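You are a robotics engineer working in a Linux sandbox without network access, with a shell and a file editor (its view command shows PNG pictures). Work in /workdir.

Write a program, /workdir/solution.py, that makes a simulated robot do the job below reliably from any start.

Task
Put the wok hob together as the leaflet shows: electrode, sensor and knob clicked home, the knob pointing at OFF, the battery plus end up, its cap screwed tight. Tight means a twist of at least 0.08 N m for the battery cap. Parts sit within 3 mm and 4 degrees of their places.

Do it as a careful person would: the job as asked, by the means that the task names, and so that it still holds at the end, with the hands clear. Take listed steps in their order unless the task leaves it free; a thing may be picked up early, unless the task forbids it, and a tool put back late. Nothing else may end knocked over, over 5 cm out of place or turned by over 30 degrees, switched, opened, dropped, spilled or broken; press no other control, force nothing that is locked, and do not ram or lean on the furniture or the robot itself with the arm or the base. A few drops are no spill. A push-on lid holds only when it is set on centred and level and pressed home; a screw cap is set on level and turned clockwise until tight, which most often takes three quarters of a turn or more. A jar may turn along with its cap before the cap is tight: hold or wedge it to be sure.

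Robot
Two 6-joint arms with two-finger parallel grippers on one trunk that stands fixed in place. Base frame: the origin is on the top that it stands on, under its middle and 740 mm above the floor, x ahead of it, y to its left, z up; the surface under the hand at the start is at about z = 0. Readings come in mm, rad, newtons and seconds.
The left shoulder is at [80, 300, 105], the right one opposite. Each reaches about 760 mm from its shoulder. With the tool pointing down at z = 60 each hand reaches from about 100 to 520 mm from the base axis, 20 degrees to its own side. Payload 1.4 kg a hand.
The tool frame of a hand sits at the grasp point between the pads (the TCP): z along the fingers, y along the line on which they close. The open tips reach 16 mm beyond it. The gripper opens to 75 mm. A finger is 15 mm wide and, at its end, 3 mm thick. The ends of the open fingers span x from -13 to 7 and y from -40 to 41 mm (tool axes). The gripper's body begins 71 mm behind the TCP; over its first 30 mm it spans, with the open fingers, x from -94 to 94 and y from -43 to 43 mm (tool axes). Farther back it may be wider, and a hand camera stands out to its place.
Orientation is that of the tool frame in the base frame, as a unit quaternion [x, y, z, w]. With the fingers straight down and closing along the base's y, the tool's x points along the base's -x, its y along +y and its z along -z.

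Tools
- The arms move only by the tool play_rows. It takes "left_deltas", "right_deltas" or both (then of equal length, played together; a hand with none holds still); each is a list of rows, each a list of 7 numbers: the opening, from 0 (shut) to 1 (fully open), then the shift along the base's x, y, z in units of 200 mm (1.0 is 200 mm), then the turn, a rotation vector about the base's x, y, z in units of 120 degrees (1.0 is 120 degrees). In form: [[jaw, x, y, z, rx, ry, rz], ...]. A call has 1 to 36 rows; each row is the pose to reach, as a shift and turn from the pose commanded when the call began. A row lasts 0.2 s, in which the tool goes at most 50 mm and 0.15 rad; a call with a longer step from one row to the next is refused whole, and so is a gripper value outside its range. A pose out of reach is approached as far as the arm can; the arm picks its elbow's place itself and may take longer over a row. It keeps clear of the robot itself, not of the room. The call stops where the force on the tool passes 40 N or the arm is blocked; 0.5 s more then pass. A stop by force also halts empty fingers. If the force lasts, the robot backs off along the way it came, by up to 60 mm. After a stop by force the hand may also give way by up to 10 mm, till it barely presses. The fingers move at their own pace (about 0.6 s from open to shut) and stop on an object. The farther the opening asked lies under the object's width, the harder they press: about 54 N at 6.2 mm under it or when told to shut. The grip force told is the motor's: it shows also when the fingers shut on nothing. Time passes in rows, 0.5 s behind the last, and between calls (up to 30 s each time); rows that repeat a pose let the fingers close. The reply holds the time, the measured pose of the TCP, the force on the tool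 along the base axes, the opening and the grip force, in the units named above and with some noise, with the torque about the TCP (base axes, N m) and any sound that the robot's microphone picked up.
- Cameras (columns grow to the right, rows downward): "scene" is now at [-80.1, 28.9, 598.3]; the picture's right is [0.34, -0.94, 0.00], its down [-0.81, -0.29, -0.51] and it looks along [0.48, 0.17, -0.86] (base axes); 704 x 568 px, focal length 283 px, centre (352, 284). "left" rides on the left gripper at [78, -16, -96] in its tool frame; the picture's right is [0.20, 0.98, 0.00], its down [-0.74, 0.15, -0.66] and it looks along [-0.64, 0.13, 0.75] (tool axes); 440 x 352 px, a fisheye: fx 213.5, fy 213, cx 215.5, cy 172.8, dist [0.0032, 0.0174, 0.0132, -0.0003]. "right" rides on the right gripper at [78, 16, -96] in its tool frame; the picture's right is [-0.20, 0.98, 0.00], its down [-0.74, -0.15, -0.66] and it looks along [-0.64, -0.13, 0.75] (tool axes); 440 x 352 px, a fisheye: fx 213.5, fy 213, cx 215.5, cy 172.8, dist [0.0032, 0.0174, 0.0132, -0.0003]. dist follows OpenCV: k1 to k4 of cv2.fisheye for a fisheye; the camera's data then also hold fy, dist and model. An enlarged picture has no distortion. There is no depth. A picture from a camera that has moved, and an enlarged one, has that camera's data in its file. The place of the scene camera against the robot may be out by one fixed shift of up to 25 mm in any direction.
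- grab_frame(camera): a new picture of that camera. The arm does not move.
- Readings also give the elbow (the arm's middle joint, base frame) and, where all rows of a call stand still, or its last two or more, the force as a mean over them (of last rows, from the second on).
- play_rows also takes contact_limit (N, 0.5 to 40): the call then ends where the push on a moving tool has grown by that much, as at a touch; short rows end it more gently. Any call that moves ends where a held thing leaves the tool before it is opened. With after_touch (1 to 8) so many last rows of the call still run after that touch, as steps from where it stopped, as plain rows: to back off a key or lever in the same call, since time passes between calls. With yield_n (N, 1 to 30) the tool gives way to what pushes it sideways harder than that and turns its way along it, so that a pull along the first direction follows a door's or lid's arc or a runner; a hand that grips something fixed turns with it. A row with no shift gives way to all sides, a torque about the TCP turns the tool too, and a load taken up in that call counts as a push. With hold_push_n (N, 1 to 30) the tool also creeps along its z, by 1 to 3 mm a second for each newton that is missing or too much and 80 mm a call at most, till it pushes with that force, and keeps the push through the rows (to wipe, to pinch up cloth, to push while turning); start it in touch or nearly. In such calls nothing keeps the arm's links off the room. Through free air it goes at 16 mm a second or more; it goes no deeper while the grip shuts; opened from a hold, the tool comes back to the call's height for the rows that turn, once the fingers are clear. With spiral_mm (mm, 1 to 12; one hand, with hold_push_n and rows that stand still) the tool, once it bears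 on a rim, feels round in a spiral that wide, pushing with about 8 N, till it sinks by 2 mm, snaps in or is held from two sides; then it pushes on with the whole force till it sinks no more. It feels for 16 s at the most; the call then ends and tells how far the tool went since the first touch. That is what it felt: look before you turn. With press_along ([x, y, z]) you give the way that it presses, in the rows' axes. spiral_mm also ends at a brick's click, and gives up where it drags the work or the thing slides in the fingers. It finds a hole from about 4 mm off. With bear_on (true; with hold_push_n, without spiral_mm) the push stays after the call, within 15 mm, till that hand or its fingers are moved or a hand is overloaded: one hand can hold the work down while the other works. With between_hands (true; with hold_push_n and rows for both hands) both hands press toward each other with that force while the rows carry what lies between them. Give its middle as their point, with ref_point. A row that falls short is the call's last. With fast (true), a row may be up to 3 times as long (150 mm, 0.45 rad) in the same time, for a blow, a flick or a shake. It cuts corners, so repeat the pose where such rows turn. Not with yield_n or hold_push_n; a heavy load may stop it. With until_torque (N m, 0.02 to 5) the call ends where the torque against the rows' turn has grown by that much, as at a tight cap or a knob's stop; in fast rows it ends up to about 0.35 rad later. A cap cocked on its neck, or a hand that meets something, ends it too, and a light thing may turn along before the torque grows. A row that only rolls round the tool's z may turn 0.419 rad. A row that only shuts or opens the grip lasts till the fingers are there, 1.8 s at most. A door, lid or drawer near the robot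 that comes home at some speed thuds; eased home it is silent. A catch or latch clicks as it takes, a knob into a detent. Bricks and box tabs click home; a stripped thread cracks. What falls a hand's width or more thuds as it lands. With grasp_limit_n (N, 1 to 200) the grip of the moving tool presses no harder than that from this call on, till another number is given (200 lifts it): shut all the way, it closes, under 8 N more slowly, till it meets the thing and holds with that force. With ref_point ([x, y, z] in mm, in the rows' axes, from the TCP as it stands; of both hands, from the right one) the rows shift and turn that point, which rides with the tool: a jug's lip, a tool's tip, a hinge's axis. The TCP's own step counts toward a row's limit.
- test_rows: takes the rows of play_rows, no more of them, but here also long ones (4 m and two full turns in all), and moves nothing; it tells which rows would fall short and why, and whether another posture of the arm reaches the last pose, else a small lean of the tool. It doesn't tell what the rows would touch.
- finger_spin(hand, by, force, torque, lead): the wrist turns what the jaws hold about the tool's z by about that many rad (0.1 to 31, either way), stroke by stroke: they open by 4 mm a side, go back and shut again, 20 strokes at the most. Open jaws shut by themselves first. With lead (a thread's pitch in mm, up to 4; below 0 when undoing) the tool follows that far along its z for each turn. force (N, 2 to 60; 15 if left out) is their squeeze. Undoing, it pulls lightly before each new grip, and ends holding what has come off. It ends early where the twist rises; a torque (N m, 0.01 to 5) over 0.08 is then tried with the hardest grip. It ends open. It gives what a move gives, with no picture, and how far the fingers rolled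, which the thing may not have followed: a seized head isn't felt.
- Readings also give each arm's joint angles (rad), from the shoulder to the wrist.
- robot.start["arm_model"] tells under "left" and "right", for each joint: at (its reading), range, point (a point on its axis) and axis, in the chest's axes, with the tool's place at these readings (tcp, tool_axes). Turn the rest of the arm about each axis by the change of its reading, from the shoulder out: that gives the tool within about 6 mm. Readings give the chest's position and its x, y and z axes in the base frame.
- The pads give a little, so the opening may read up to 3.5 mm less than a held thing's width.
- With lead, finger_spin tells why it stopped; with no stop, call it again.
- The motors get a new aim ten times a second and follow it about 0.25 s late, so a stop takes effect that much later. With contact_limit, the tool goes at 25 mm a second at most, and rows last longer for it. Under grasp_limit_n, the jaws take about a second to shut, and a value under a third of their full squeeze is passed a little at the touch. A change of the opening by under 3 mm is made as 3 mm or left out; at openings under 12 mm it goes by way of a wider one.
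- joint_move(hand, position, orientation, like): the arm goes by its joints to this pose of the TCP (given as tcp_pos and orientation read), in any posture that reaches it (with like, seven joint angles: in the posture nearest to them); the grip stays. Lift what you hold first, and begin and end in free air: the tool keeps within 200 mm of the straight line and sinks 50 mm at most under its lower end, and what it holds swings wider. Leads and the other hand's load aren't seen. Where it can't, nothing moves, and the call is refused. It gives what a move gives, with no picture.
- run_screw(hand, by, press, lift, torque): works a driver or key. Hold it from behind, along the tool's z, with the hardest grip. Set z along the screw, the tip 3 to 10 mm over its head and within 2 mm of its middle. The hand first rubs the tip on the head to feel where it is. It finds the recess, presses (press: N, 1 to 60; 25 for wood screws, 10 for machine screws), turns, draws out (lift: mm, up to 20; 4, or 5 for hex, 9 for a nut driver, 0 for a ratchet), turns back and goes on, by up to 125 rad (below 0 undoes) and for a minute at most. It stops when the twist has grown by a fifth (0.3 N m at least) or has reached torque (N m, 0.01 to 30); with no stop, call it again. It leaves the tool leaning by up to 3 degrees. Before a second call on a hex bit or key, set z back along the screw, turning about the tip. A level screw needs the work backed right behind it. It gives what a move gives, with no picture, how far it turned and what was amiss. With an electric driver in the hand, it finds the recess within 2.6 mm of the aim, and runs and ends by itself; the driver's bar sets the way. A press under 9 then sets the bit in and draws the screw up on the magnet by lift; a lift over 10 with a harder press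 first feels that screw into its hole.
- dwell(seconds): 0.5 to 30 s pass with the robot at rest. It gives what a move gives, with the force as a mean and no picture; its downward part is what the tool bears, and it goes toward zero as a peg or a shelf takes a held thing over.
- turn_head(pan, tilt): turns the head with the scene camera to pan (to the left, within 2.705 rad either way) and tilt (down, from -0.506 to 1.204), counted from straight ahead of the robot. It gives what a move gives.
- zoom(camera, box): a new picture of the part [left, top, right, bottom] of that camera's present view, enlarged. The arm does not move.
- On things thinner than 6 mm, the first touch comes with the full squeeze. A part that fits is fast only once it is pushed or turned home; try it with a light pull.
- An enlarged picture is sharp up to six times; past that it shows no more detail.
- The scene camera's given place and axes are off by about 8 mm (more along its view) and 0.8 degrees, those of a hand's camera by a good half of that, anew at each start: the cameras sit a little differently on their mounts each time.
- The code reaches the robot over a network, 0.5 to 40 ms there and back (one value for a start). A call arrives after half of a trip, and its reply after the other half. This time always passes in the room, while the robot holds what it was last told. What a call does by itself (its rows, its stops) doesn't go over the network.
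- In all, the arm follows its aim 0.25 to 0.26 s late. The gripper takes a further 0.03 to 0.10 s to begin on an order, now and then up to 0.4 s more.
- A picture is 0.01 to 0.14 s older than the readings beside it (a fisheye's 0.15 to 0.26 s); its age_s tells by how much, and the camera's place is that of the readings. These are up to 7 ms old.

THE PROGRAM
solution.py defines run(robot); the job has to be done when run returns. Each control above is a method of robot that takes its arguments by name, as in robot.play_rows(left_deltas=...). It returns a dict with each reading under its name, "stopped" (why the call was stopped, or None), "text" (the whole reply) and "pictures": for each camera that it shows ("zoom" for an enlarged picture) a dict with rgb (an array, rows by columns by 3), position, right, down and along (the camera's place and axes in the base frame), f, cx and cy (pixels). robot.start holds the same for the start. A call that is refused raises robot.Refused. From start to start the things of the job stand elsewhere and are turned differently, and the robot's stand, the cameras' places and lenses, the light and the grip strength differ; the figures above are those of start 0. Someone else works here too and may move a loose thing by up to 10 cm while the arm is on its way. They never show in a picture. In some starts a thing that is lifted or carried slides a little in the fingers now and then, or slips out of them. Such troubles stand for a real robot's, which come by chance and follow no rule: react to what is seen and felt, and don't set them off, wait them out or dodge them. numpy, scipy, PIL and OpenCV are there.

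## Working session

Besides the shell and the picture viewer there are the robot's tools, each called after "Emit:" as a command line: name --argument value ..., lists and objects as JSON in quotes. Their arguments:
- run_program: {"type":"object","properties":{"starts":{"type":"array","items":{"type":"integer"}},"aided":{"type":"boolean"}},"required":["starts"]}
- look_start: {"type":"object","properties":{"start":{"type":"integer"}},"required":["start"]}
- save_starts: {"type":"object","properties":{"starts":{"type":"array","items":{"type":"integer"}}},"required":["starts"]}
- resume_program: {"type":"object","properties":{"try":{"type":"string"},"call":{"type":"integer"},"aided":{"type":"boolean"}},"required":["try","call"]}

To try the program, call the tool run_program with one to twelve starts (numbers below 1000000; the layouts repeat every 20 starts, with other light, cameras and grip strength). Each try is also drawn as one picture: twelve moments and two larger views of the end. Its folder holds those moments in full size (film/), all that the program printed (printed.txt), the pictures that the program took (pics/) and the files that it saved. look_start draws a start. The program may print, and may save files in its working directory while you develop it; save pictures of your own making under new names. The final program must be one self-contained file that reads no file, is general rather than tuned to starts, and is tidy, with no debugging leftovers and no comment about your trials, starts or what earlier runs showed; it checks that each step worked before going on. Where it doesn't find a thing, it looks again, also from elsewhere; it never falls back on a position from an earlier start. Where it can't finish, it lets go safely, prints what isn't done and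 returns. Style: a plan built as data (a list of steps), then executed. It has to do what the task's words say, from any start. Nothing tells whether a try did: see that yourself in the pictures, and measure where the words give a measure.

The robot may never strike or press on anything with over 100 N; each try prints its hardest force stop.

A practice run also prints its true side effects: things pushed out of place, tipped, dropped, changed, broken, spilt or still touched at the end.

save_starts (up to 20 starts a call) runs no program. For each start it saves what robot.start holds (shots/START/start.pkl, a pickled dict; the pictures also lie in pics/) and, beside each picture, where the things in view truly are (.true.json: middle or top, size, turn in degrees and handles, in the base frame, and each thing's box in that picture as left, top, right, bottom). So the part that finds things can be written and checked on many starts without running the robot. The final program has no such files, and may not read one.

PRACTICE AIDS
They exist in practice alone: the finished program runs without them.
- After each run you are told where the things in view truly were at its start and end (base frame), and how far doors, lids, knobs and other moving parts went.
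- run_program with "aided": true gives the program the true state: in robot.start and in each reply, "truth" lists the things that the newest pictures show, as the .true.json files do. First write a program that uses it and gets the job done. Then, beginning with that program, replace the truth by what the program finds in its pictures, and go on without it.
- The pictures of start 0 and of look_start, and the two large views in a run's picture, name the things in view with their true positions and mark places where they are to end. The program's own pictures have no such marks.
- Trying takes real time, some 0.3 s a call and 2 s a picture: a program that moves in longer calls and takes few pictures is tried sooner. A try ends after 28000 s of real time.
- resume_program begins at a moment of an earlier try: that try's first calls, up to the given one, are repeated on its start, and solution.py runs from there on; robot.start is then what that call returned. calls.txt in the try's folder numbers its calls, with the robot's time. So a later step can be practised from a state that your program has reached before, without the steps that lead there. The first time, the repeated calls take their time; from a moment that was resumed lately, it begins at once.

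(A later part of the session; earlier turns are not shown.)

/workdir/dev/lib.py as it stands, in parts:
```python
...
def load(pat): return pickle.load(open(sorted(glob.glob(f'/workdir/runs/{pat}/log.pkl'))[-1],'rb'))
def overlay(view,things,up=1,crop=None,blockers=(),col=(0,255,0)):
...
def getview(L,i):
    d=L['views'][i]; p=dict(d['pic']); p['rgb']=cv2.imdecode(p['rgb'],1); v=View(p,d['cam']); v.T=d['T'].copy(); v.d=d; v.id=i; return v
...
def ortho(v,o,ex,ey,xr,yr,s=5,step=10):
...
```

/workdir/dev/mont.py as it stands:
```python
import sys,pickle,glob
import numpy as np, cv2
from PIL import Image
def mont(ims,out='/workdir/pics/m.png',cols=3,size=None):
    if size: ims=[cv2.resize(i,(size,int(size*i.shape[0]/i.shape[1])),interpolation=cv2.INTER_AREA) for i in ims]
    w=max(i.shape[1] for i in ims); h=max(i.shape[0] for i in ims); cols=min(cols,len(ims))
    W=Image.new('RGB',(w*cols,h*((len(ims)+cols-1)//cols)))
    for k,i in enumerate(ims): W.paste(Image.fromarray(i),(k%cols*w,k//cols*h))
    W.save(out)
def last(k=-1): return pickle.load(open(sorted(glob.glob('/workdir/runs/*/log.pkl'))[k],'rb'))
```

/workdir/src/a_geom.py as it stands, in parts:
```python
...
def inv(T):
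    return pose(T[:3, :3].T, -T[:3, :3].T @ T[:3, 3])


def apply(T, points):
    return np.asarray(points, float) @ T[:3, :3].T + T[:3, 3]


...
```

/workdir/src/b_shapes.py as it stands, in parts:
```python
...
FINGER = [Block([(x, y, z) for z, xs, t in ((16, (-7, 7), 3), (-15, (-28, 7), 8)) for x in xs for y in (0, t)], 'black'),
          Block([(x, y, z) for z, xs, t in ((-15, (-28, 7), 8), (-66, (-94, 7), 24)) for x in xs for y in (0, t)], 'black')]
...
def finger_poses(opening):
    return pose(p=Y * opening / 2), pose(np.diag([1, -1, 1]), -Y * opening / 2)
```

```bash
cd /workdir/dev; grep -v bearings ../runs/007*/notes.txt | cut -c1-170; python3 - <<'EOF'
from lib import *
L=load('007*')
I=[i for i,v in enumerate(L['views']) if v['tag']=='grip']; ims=[]
for n,i in enumerate(I):
    v=getview(L,i); T=v.d['arms']['right']['tool']; op=v.d['arms']['right']['opening']; e=apply(inv(T),v.T[:3,3]); print(i,e,op)
    if abs(e[1])>abs(e[0]): ims.append(ortho(v,apply(T,(0,0,0)),T[:3,0],T[:3,2],*[((-110,100),(-180,30),2.6),((-45,15),(-40,20),9,5)][n%2]))
    else: ims.append(ortho(v,apply(T,(0,0,0)),T[:3,1],T[:3,2],*[((-68,68),(-110,26),4),((-30,30),(-40,20),9,5)][n%2]))
I=[i for i,v in enumerate(L['views']) if v['tag']=='self']; print(I)
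for i in (I[0],I[2],I[6],I[7]):
    v=getview(L,i); a=v.d['arms'][v.camera]; v.rgb=255*(v.rgb/255)**.6; ims.append(overlay(v,[(FINGER,a['tool']@f) for f in finger_poses(a['opening'])],up=1.23))
mont(ims[:4]+ims[6:],cols=4,size=500)
EOF
```

```text
[7s c5 v1] hob 0.95 [0.52, 0.5, 0.46, 0.46, 0.44, 0.36, 0.93, 0.92, 0.92, 0.93, 0.54, 0.31, 0.4, 0.36, 0.37]
[9s c7 v3] scene [np.float64(0.9415274463007159), np.float64(0.8961038961038961), np.float64(0.6365503080082136)] [-0.86 -0.22 -0.47] [-0.01  0.08 -0.04] [357.09 131.97  
[35s c28 v17] errors [-23.17   0.05  -2.02] [-0.03 -0.62 -0.34  0.17 -0.22 -0.28 -1.99  1.62 -0.94  0.04  0.08  0.01 -0.04  0.25  0.21] [-0.19  0.23  2.73] [ 0.52 -0.16  
[64s c50 v31] errors [-12.49   1.33   0.19] [-0.18 -0.82  0.2   0.1  -0.17  0.41 -0.52  0.54  0.08  0.04  0.03  0.04  0.23  0.29  0.27] [-1.43  2.9   3.52] [ 0.21 -0.13  
[67s c51 v31] inner flame cover 176
[72s c54 v33] inner flame cover 753
[75s c57 v35] inner flame crown 307
[79s c60 v37] inner flame crown 644
[83s c63 v39] spark electrode 41
[85s c64 v39]    > play_rows None ["right hand out of reach, approached as far as the arm can: row 8 (row 8: the arm would meet the robot's body; short by 4.0 mm and 0.01
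[86s c66 v41] spark electrode 716
[89s c69 v43] flame sensor 165
[93s c72 v45] flame sensor 890
[101s c80 v51] [ 0.4  -0.21  2.25 -0.49  0.48  2.23] -0.17
[104s c81 v51]    > play_rows None ['right hand out of reach, approached as far as the arm can: row 21 (row 21: joint 6 at its end (1 is at the shoulder); short by 9.0 mm
[106s c83 v53] [ 0.42 -0.27  2.05 -0.22  0.5   0.65] 0.25
[109s c86 v55] [ 0.55 -0.48  2.21 -0.18  0.63 -0.92] 0.38
[139s c111 v65] press [-89.92   9.84  92.55] [0.4 1.3 1.2] [-3.72 -1.11 -6.61  7.16 -6.78  0.55] [-0.33 -0.27 -0.27  0.02  0.14 -0.04]
[141s c112 v65] press [-90.17   9.83  90.54] [ 0.1  1.1 -0.2] [-3.38 -2.36 -3.37  4.44 -6.99  0.72] [-0.26  0.09  0.22  0.15  0.15 -0.01]
[141s c113 v65] press [-90.1    9.89  89.69] [-0.5  0.2  0.6] [-3.58 -3.09 -5.34  6.81 -6.87  0.67] [ 0.08 -0.11 -0.01  0.12 -0.04 -0.02]
[143s c114 v65] press [-89.89   9.88  88.74] [0.  0.6 2.5] [-3.66 -3.53 -7.07  8.22 -6.45  0.61] [-0.06 -0.63 -0.7  -0.09 -0.01 -0.07]
[146s c115 v65] press [-89.91   9.84  88.69] [-0.5  0.2  4.2] [ -3.54  -4.48 -12.21  14.39  -6.5    0.64] [ 0.04 -1.01 -1.12 -0.1  -0.16  0.04]
[149s c116 v65] press [-89.91   9.84  88.69] [-0.4  0.9  2.4] [ -3.54  -5.63 -17.39  20.71  -6.5    0.64] [-0.14 -0.54 -0.48  0.08  0.04  0.01]
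[151s c117 v65] press [-89.87   9.83  88.7 ] [0.6 0.9 5.8] [ -3.56  -6.93 -22.4   26.75  -6.47   0.59] [-0.23 -1.38 -1.75 -0.31  0.01 -0.07]
[153s c118 v65] press [-89.83  10.14  88.63] [-0.2  1.4  7.4] [ -4.54 -12.63 -22.57  28.24  -6.47   0.32] [-0.29 -1.78 -2.02 -0.21  0.02  0.  ]
[156s c119 v65] press [-89.83   9.87  88.51] [0.2 2.3 8.9] [ -3.69 -15.11 -32.15  39.62  -6.4    0.58] [-0.56 -2.15 -2.46 -0.28  0.18 -0.04]
[158s c120 v65] press [-89.86  10.07  88.26] [-2.   0.7 11. ] [ -4.36 -24.97 -33.62  43.46  -6.56   0.64] [ 0.16 -2.61 -2.77 -0.12 -0.31  0.08]
[161s c121 v65] press [-90.09   9.83  88.21] [-2.   3.2 12.4] [ -3.33 -29.56 -41.62  54.28  -6.38   2.19] [-0.39 -2.95 -2.9   0.05  0.02  0.  ]
[163s c122 v65] press [-89.98  10.05  88.05] [-3.6  3.3 15.2] [ -4.35 -41.14 -41.6   56.33  -6.54   2.53] [-0.16 -3.61 -3.39  0.18 -0.21  0.07]
[165s c123 v65] press [-90.06   9.91  87.84] [-4.9  4.9 17. ] [ -5.06 -46.93 -47.54  65.    -8.72   2.68] [-0.3  -4.1  -3.52  0.42 -0.08  0.02]
[168s c124 v65] press [-90.15   9.98  86.09] [-5.1  4.4 19. ] [ -5.02 -46.69 -53.94  74.34  -8.16   4.57] [-0.17 -4.56 -4.11  0.31 -0.25  0.08]
[170s c125 v65] press [-90.29   9.97  85.48] [-5.6  5.5 20.6] [ -6.23 -57.02 -53.47  76.57 -10.37   6.03] [-0.36 -4.88 -4.33  0.43 -0.19  0.12]
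[173s c126 v65] press [-90.     9.73  85.43] [-6.7  6.6 23.8] [ -6.9  -60.65 -62.24  87.24 -11.42   7.89] [-0.42 -5.69 -4.98  0.51 -0.25  0.12]
[177s c128 v65]    > play_rows None ['left hand out of reach, approached as far as the arm can: row 9 (row 9: joint 4 at its end (1 is at the shoulder); short by 3.0 mm a
[179s c130 v65] press [-91.3   10.14  89.51] [-0.1 -0.5  0.5] [  7.08 -26.42  29.14 -31.24  12.22  14.2 ] [ 0.12 -0.15 -0.14 -0.01 -0.05  0.03]
[180s c131 v65] press [-91.1   10.35  87.49] [-0.4 -0.3  0.9] [  6.1  -25.06  29.75 -32.22  12.28  14.53] [ 0.12 -0.21 -0.08  0.14 -0.08  0.06]
[182s c132 v65] press [-90.92   9.97  87.32] [0.2 0.3 2. ] [  7.12 -25.83  24.98 -28.08  12.25  14.22] [-0.05 -0.47 -0.32  0.18  0.    0.01]
[185s c133 v65] press [-90.72  10.19  87.28] [2.  0.1 2.9] [  5.55 -26.56  20.42 -22.53  11.31  14.28] [-0.31 -0.71 -0.93 -0.12  0.04  0.01]
[187s c134 v65] press [-90.74  10.14  87.08] [ 2.6 -1.1  3.3] [  5.79 -29.95  18.83 -20.39  11.45  14.65] [-0.1  -0.8  -1.25 -0.3  -0.14 -0.02]
[189s c135 v65] press [-90.52  10.04  86.9 ] [ 3.6 -0.8  5.9] [  5.59 -31.11  14.8  -16.37  11.03  14.61] [-0.37 -1.5  -1.94 -0.31 -0.2   0.02]
[191s c136 v65] press [-90.45   9.96  86.96] [ 4.  -0.6  6.7] [  5.66 -32.47  10.2  -11.02  10.88  14.59] [-0.47 -1.64 -2.09 -0.25 -0.17  0.05]
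[194s c137 v65] press [-90.61   9.73  86.67] [ 4.7 -1.   7.6] [  5.56 -33.38   7.02  -6.59   8.98  14.56] [-0.46 -1.95 -2.52 -0.42 -0.26 -0.01]
[196s c138 v65] press [-90.54   9.14  86.57] [4.9 0.1 8.6] [  5.31 -35.54  -1.27   2.77   5.5   15.62] [-0.74 -2.17 -2.61 -0.27 -0.14  0.  ]
[198s c139 v65] press [-90.66   9.12  86.47] [5.1 0.1 9.7] [  2.25 -42.27  -3.8    8.39  -0.21  15.76] [-0.76 -2.43 -2.84 -0.22 -0.2   0.02]
[201s c140 v65] press [-90.61   9.    86.26] [ 5.8  1.3 12.2] [  0.84 -48.13  -7.77  14.22  -2.93  17.23] [-1.11 -3.05 -3.32 -0.07 -0.11  0.01]
[203s c141 v65] press [-90.56   9.06  86.2 ] [ 6.8  0.3 14.5] [ -1.79 -52.6  -13.16  22.37  -6.53  19.93] [-1.03 -3.68 -4.1  -0.22 -0.39  0.  ]
[205s c142 v65] press [-90.56   9.21  86.  ] [ 6.6  1.  15.7] [ -3.33 -57.86 -17.72  29.79  -8.03  21.71] [-1.16 -3.93 -4.16  0.   -0.34  0.06]
[208s c143 v65] press [-90.65   9.19  86.11] [ 6.6  1.5 16.7] [ -5.08 -63.77 -22.44  37.91 -11.23  22.46] [-1.27 -4.18 -4.3   0.1  -0.36  0.07]
[210s c144 v65] press [-90.66   9.26  85.92] [ 7.9  2.2 19.2] [ -6.75 -69.19 -26.71  45.21 -13.4   24.45] [-1.64 -4.81 -4.99  0.07 -0.33  0.08]
[212s c145 v65] press [-90.59   9.51  85.87] [ 7.1  1.3 20.2] [ -8.72 -75.04 -31.23  53.17 -15.1   24.9 ] [-1.27 -5.07 -5.09  0.21 -0.57  0.1 ]
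[215s c146 v65] wall in calls 207.07 cpu 9.17
51 [456.65  66.59 -10.8 ] 30.2
52 [456.65  66.59 -10.8 ] 30.2
53 [ 37.84 459.4  -21.08] 0.0
54 [ 37.84 459.4  -21.08] 0.0
55 [-457.98   38.41  -25.95] 29.9
56 [-457.98   38.41  -25.95] 29.9
[57, 58, 59, 60, 61, 62, 63, 64]
```

View /workdir/pics/m.png

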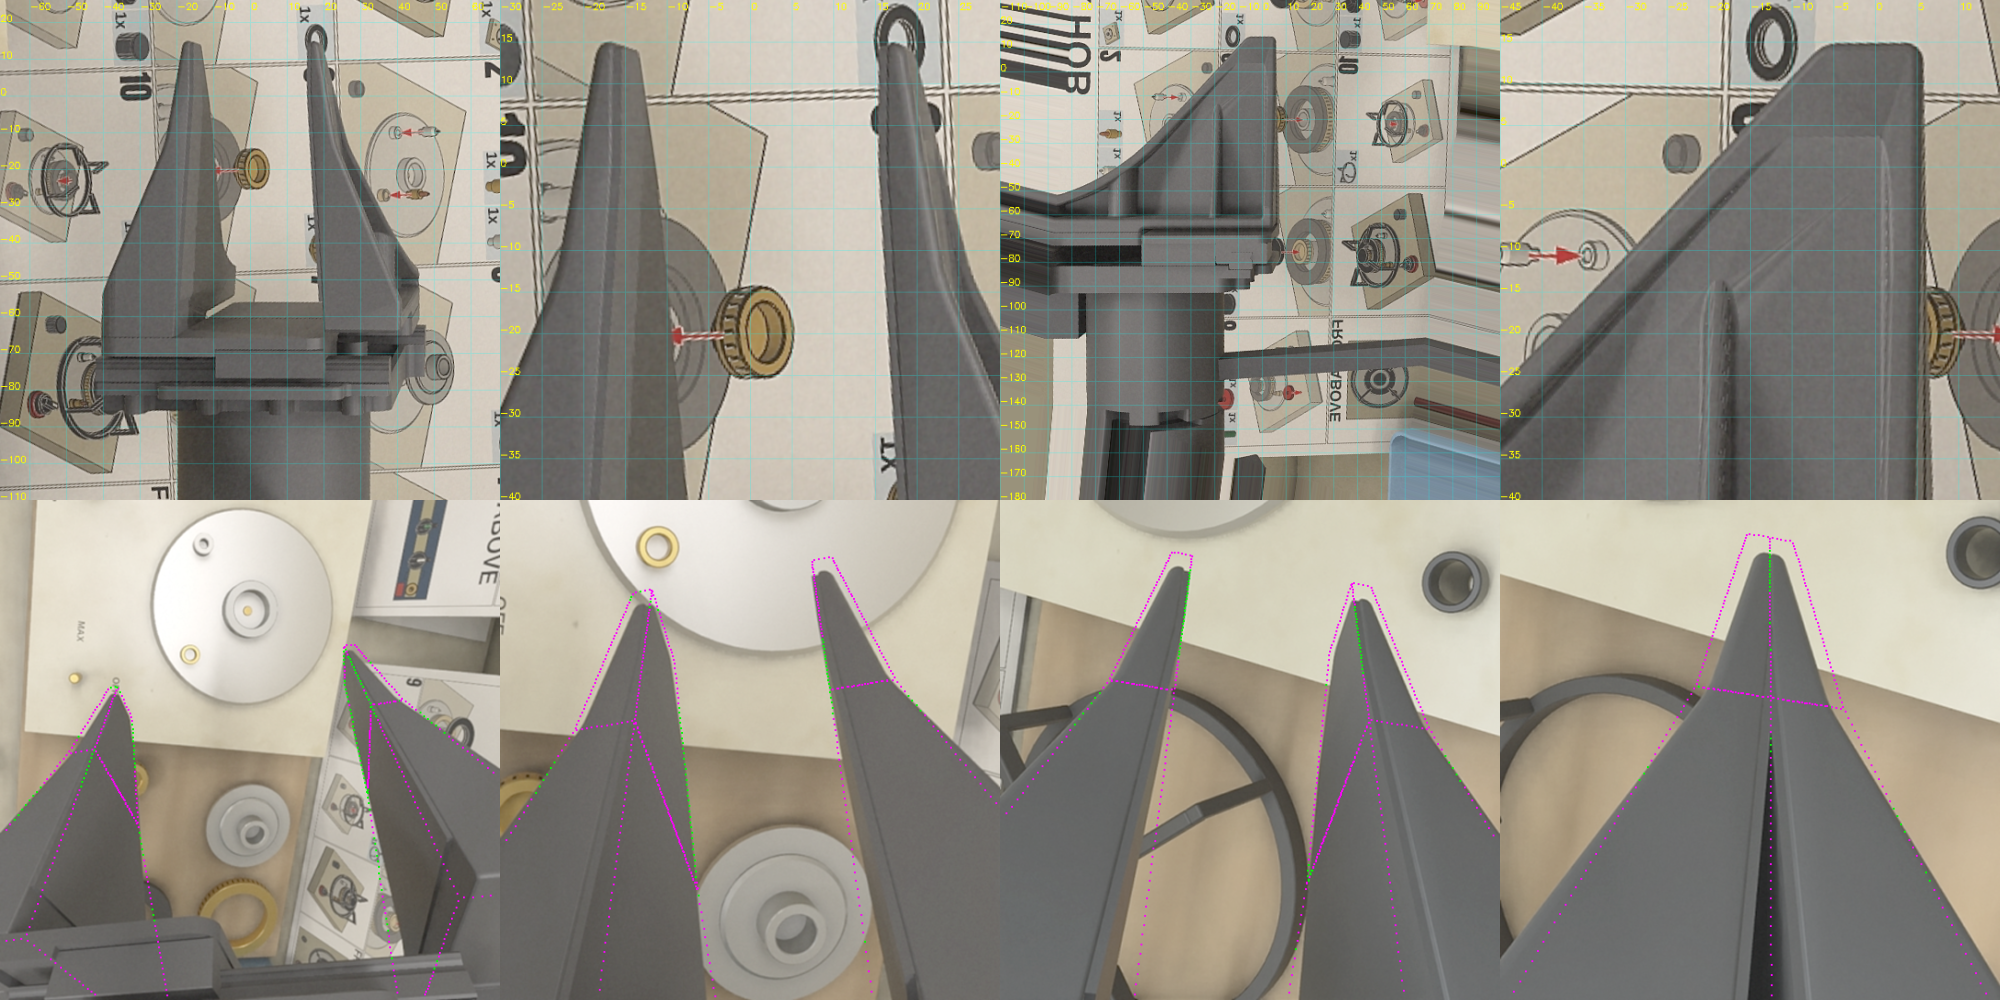

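```bash
cd /workdir; ls; ls src dev runs; wc -l src/*.py; cat src/a_geom.py src/b_shapes.py
```

```text
dev
lay.py
pics
runs
shots
solution.py
src
start0
dev:
a1.py
a3.py
armfit.py
e1.py
e2.py
e3.py
e4.py
e5.py
hob.pkl
hobfit.py
kin0.py
lib.py
mk.sh
mont.py

runs:
001_start0
003_start0
004_start10
004_start2
005_start10
005_start2
006_start3
007_start14

src:
a_geom.py
b_shapes.py
c_vision.py
d_arm.py
e_cell.py
y_dev.py
  230 src/a_geom.py
   34 src/b_shapes.py
  183 src/c_vision.py
  226 src/d_arm.py
  272 src/e_cell.py
   37 src/y_dev.py
  982 total
"""Assembles the wok hob: finds each part with the cameras, carries it to its seat and checks it there."""
import itertools
from dataclasses import dataclass, field

import cv2
import numpy as np
from scipy.spatial import ConvexHull
from scipy.spatial.transform import Rotation

# ---------------------------------------------------------------- poses (mm, rad)

DEG = np.pi / 180
X, Y, Z = np.eye(3)
norm = np.linalg.norm


def unit(v):
    v = np.asarray(v, float)
    return v / (norm(v, axis=-1, keepdims=True) + 1e-12)


def rot(vector):
    return cv2.Rodrigues(np.asarray(vector, float))[0]


def rotvec(R):
    v = np.array([R[2, 1] - R[1, 2], R[0, 2] - R[2, 0], R[1, 0] - R[0, 1]]) / 2
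    s, c = norm(v), (R[0, 0] + R[1, 1] + R[2, 2] - 1) / 2
    if c < -0.99:
        return Rotation.from_matrix(R).as_rotvec()
    return v if s < 1e-9 else v * np.arctan2(s, c) / s


def pose(R=None, p=(0, 0, 0)):
    T = np.eye(4)
    if R is not None:
        T[:3, :3] = R
    T[:3, 3] = p
    return T


def inv(T):
    return pose(T[:3, :3].T, -T[:3, :3].T @ T[:3, 3])


def apply(T, points):
    return np.asarray(points, float) @ T[:3, :3].T + T[:3, 3]


def nudge(v):
    """The pose made of the shift v[:3] and the turn v[3:]."""
    return pose(rot(v[3:6]), v[:3])


def moved(T, shift=(0, 0, 0), turn=(0, 0, 0)):
    """T shifted along, and turned in place about, the outer frame's axes."""
    return pose(rot(turn) @ T[:3, :3], T[:3, 3] + shift)


def gap(A, B):
    """The shift and turn with which moved() takes A to B."""
    return np.concatenate([B[:3, 3] - A[:3, 3], rotvec(B[:3, :3] @ A[:3, :3].T)])


def swing(a, b):
    """The smallest turn that takes direction a to direction b."""
    axis = np.cross(a, b)
    angle = np.arctan2(norm(axis), np.dot(a, b))
    return unit(axis if norm(axis) > 1e-9 else np.cross(a, [0.6, 0.8, 0.01])) * angle


def wrap(angle, period=2 * np.pi):
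    return (angle + period / 2) % period - period / 2


def heading(v):
    return np.arctan2(v[1], v[0])


# ---------------------------------------------------------------- solids

class Lathe:
    """A solid of revolution about an upright axis, given by its outline of (radius, height) corners."""

    def __init__(self, outline, paint, at=(0, 0)):
        self.outline, self.paint = np.array(outline, float), paint
        self.at = np.array([at[0], at[1], 0.0])
        (self.r0, self.z0), (self.r1, self.z1) = self.outline.T, np.roll(self.outline, -1, 0).T
        self.flat = np.abs(self.z1 - self.z0) < 1e-6
        self.wall = ~self.flat & (self.r0 + self.r1 > 0)
        self.centre = self.at + Z * (self.z0.min() + self.z0.max()) / 2
        self.reach = np.hypot(self.r0.max(), np.ptp(self.z0) / 2)

    def edges(self, eye, count):
        """Points and directions of the rims and of the outline as seen from eye."""
        points, along = [], []
        for r, z in self.outline[self.r0 > 0]:
            a = np.linspace(0, 2 * np.pi, max(10, count(2 * np.pi * r)), endpoint=False)
            points.append(np.stack([r * np.cos(a), r * np.sin(a), z + 0 * a], 1))
            along.append(np.stack([-np.sin(a), np.cos(a), 0 * a], 1))
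        eye = eye - self.at
        for r0, z0, r1, z1 in zip(*(v[self.wall] for v in (self.r0, self.z0, self.r1, self.z1))):
            c = (r0 + (r1 - r0) * (eye[2] - z0) / (z1 - z0)) / (norm(eye[:2]) + 1e-9)
            n = count(np.hypot(r1 - r0, z1 - z0) * (abs(c) < 0.98))
            for side in (-1, 1) if n else ():
                a = heading(eye) + side * np.arccos(np.clip(c, -1, 1))
                p, q = (np.array([r * np.cos(a), r * np.sin(a), z]) for r, z in ((r0, z0), (r1, z1)))
                points.append(p + np.outer((np.arange(n) + 0.5) / n, q - p))
                along.append(np.tile(unit(q - p), (n, 1)))
        return np.vstack(points) + self.at, np.vstack(along)

    def hit(self, eye, rays):
        """How far each ray goes until it meets the solid."""
        o, dz = eye - self.at, rays[:, 2:]
        dd, od, oo = (rays[:, :2] ** 2).sum(1)[:, None], (rays[:, :2] @ o[:2])[:, None], o[:2] @ o[:2]
        with np.errstate(all='ignore'):
            r0, r1 = self.r0[self.flat], self.r1[self.flat]
            t = (self.z0[self.flat] - o[2]) / dz
            r = np.sqrt(oo + 2 * t * od + t * t * dd)
            found = [np.where((t > 0) & ((r - r0) * (r - r1) <= 0), t, np.inf)]
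            r0, z0, r1, z1 = (v[self.wall] for v in (self.r0, self.z0, self.r1, self.z1))
            slope = (r1 - r0) / (z1 - z0)
            here = r0 + slope * (o[2] - z0)
            a, b = dd - (slope * dz) ** 2, od - here * slope * dz
            root = np.sqrt(b * b - a * (oo - here ** 2))
            for t in ((-b - root) / a, (-b + root) / a):
                z = o[2] + t * dz
                found.append(np.where((t > 0) & ((z - z0) * (z - z1) <= 0), t, np.inf))
        return np.hstack(found).min(1)

    def distance(self, points):
        """Distance of points from the surface, below zero inside."""
        r, z = norm(points[:, :2] - self.at[:2], axis=1)[:, None], points[:, 2:]
        real = self.flat | self.wall
        r0, z0, dr, dz = self.r0[real], self.z0[real], (self.r1 - self.r0)[real], (self.z1 - self.z0)[real]
        s = np.clip(((r - r0) * dr + (z - z0) * dz) / (dr * dr + dz * dz), 0, 1)
        near = np.sqrt(((r - r0 - s * dr) ** 2 + (z - z0 - s * dz) ** 2).min(1))
        crossed = ((z0 > z) != (z0 + dz > z)) & (r < r0 + dr * (z - z0) / (dz + 1e-12))
        return np.where(crossed.sum(1) % 2, -near, near)

    def skin(self, spacing):
        """Points spread over the surface."""
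        points = []
        for p, q in zip(self.outline, np.roll(self.outline, -1, 0)):
            for r, z in np.linspace(p, q, int(norm(q - p) / spacing * (p[0] + q[0] > 0)) + 1, endpoint=False):
                a = np.linspace(0, 2 * np.pi, int(2 * np.pi * r / spacing) + 1 + 3 * (r > 2), endpoint=False)
                points.append(np.stack([r * np.cos(a), r * np.sin(a), z + 0 * a], 1))
        return np.vstack(points) + self.at


class Block:
    """A convex solid, given by its corners."""

    def __init__(self, corners, paint):
        self.corners, self.paint = np.array(corners, float), paint
        hull = ConvexHull(self.corners)
        self.planes = np.unique(hull.equations.round(6), axis=0)
        self.ridges = sorted({tuple(sorted(set(hull.simplices[i]) & set(hull.simplices[j])))
                              for i, row in enumerate(hull.neighbors) for j in row
                              if hull.equations[i, :3] @ hull.equations[j, :3] < 0.97})
        self.centre = self.corners.mean(0)
        self.reach = norm(self.corners - self.centre, axis=1).max()

    def edges(self, eye, count):
        points, along = [], []
        for p, q in self.corners[np.array(self.ridges)]:
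            n = max(1, count(norm(q - p)))
            points.append(p + np.outer((np.arange(n) + 0.5) / n, q - p))
            along.append(np.tile(unit(q - p), (n, 1)))
        return np.vstack(points), np.vstack(along)

    def hit(self, eye, rays):
        slope = rays @ self.planes[:, :3].T + 1e-12
        t = -(self.planes[:, :3] @ eye + self.planes[:, 3]) / slope
        enter, leave = np.where(slope < 0, t, -np.inf).max(1), np.where(slope > 0, t, np.inf).min(1)
        return np.where((enter < leave) & (enter > 0), enter, np.inf)

    def distance(self, points):
        return (points @ self.planes[:, :3].T + self.planes[:, 3]).max(1)

    def skin(self, spacing):
        points = [self.corners, self.edges(None, lambda length: int(length / spacing))[0]]
        for a, b, c in self.corners[ConvexHull(self.corners).simplices]:
            n = int(2 * max(norm(b - a), norm(c - a)) / spacing) + 1
            points.append([a + (i * (b - a) + j * (c - a)) / n for i in range(n) for j in range(n - i)])
        return np.vstack(points)


def box(xs, ys, zs, paint, T=np.eye(4)):
    return Block(apply(T, list(itertools.product(xs, ys, zs))), paint)


def skin(solids, spacing):
    """Points over the outside of some solids, about spacing apart."""
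    points = np.vstack([s.skin(spacing) for s in solids])
    points = points[np.min([s.distance(points) for s in solids], 0) > -0.5]
    kept = []
    while len(points):
        kept.append(points[0])
        points = points[norm(points - points[0], axis=1) > 0.7 * spacing]
    return np.array(kept)


def distance(things, points, enough):
    """Distance of each point from the nearest solid, told up to enough; things is a list of (solids, pose)."""
    flat = points.reshape(-1, 3)
    result, squares = np.full(len(flat), float(enough)), (flat * flat).sum(1)
    for solids, T in things:
        for solid in solids:
            c = apply(T, solid.centre)
            near = np.flatnonzero(squares - 2 * (flat @ c) < (solid.reach + enough) ** 2 - c @ c)
            if len(near):
                result[near] = np.minimum(result[near], solid.distance(apply(inv(T), flat[near])))
    return result.reshape(points.shape[:-1])


def cast(things, eye, rays):
    """Depth and number of the first solid along each ray; things is a list of (solids, pose)."""
    depth, which = np.full(len(rays), np.inf), np.full(len(rays), -1)
    for number, (solid, T) in enumerate((s, T) for solids, T in things for s in solids):
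        to = apply(T, solid.centre) - eye
        beyond = to @ to - solid.reach ** 2
        near = np.flatnonzero(rays @ to > (np.sqrt(beyond) if beyond > 0 else -np.inf))
        if len(near):
            t = solid.hit(apply(inv(T), eye), rays[near] @ T[:3, :3])
            closer = t < depth[near]
            depth[near[closer]], which[near[closer]] = t[closer], number
    return depth, which


# ---------------------------------------------------------------- the hob, its parts and the gripper
# The world frame is the hob's: on the table under the middle of the case, x toward its back, y to the left.

BURNER, SPINDLE, WELL = (35.3, 0), (-100, -75), (-100, 75)
WHITE_SOCKET, BRASS_SOCKET = (-10.8, 44.05), (-10.8, -44.05)


def tube(inner, outer, low, high, paint, at=(0, 0)):
    return Lathe([(inner, low), (outer, low), (outer, high), (inner, high)], paint, at)


HOB = [box((-138, 138), (-125, 125), (26.2, 72), 'cream'),
       Lathe([(0, 72), (83.5, 72), (80.1, 78), (0, 78)], 'steel', BURNER),
       tube(15.45, 22.9, 78, 91.3, 'steel', BURNER),
       tube(3.55, 7.9, 78, 87.4, 'white', WHITE_SOCKET),
       tube(4.7, 7.9, 78, 87.4, 'brass', BRASS_SOCKET),
       tube(0, 3.95, 72, 93, 'brass', SPINDLE),
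       tube(8.05, 10.65, 72, 82.5, 'black', WELL)]
BOARD = [box((-154.7, 155), (-400, 400), (0, 11.7), 'wood'), box((-140, -110), (-385, -245), (12, 26), 'wood')]
KEEP_CLEAR = [box((225, 600), (-900, 900), (0, 290), None), box((340, 600), (-1200, 1200), (0, 900), None),
              box((-150, 170), (-640, -400), (0, 82), None), box((-110, 130), (-620, -415), (0, 120), None),
              box((-115, 170), (455, 640), (0, 45), None), box((-250, 400), (630, 1100), (0, 90), None)]

FINGER = [Block([(x, y, z) for z, xs, t in ((16, (-7, 7), 3), (-15, (-28, 7), 8)) for x in xs for y in (0, t)], 'black'),
          Block([(x, y, z) for z, xs, t in ((-15, (-28, 7), 8), (-66, (-94, 7), 24)) for x in xs for y in (0, t)], 'black')]
PALM = [box((-94, 7), (-48, 48), (-97, -66), 'black'), tube(0, 31, -195, -97, 'black', (-44, 0))]
CAMERA_CASE = box((-12, 12), (-12, 12), (-25, -1), 'black')
FULL_OPENING = 75.0


def finger_poses(opening):
    return pose(p=Y * opening / 2), pose(np.diag([1, -1, 1]), -Y * opening / 2)
```

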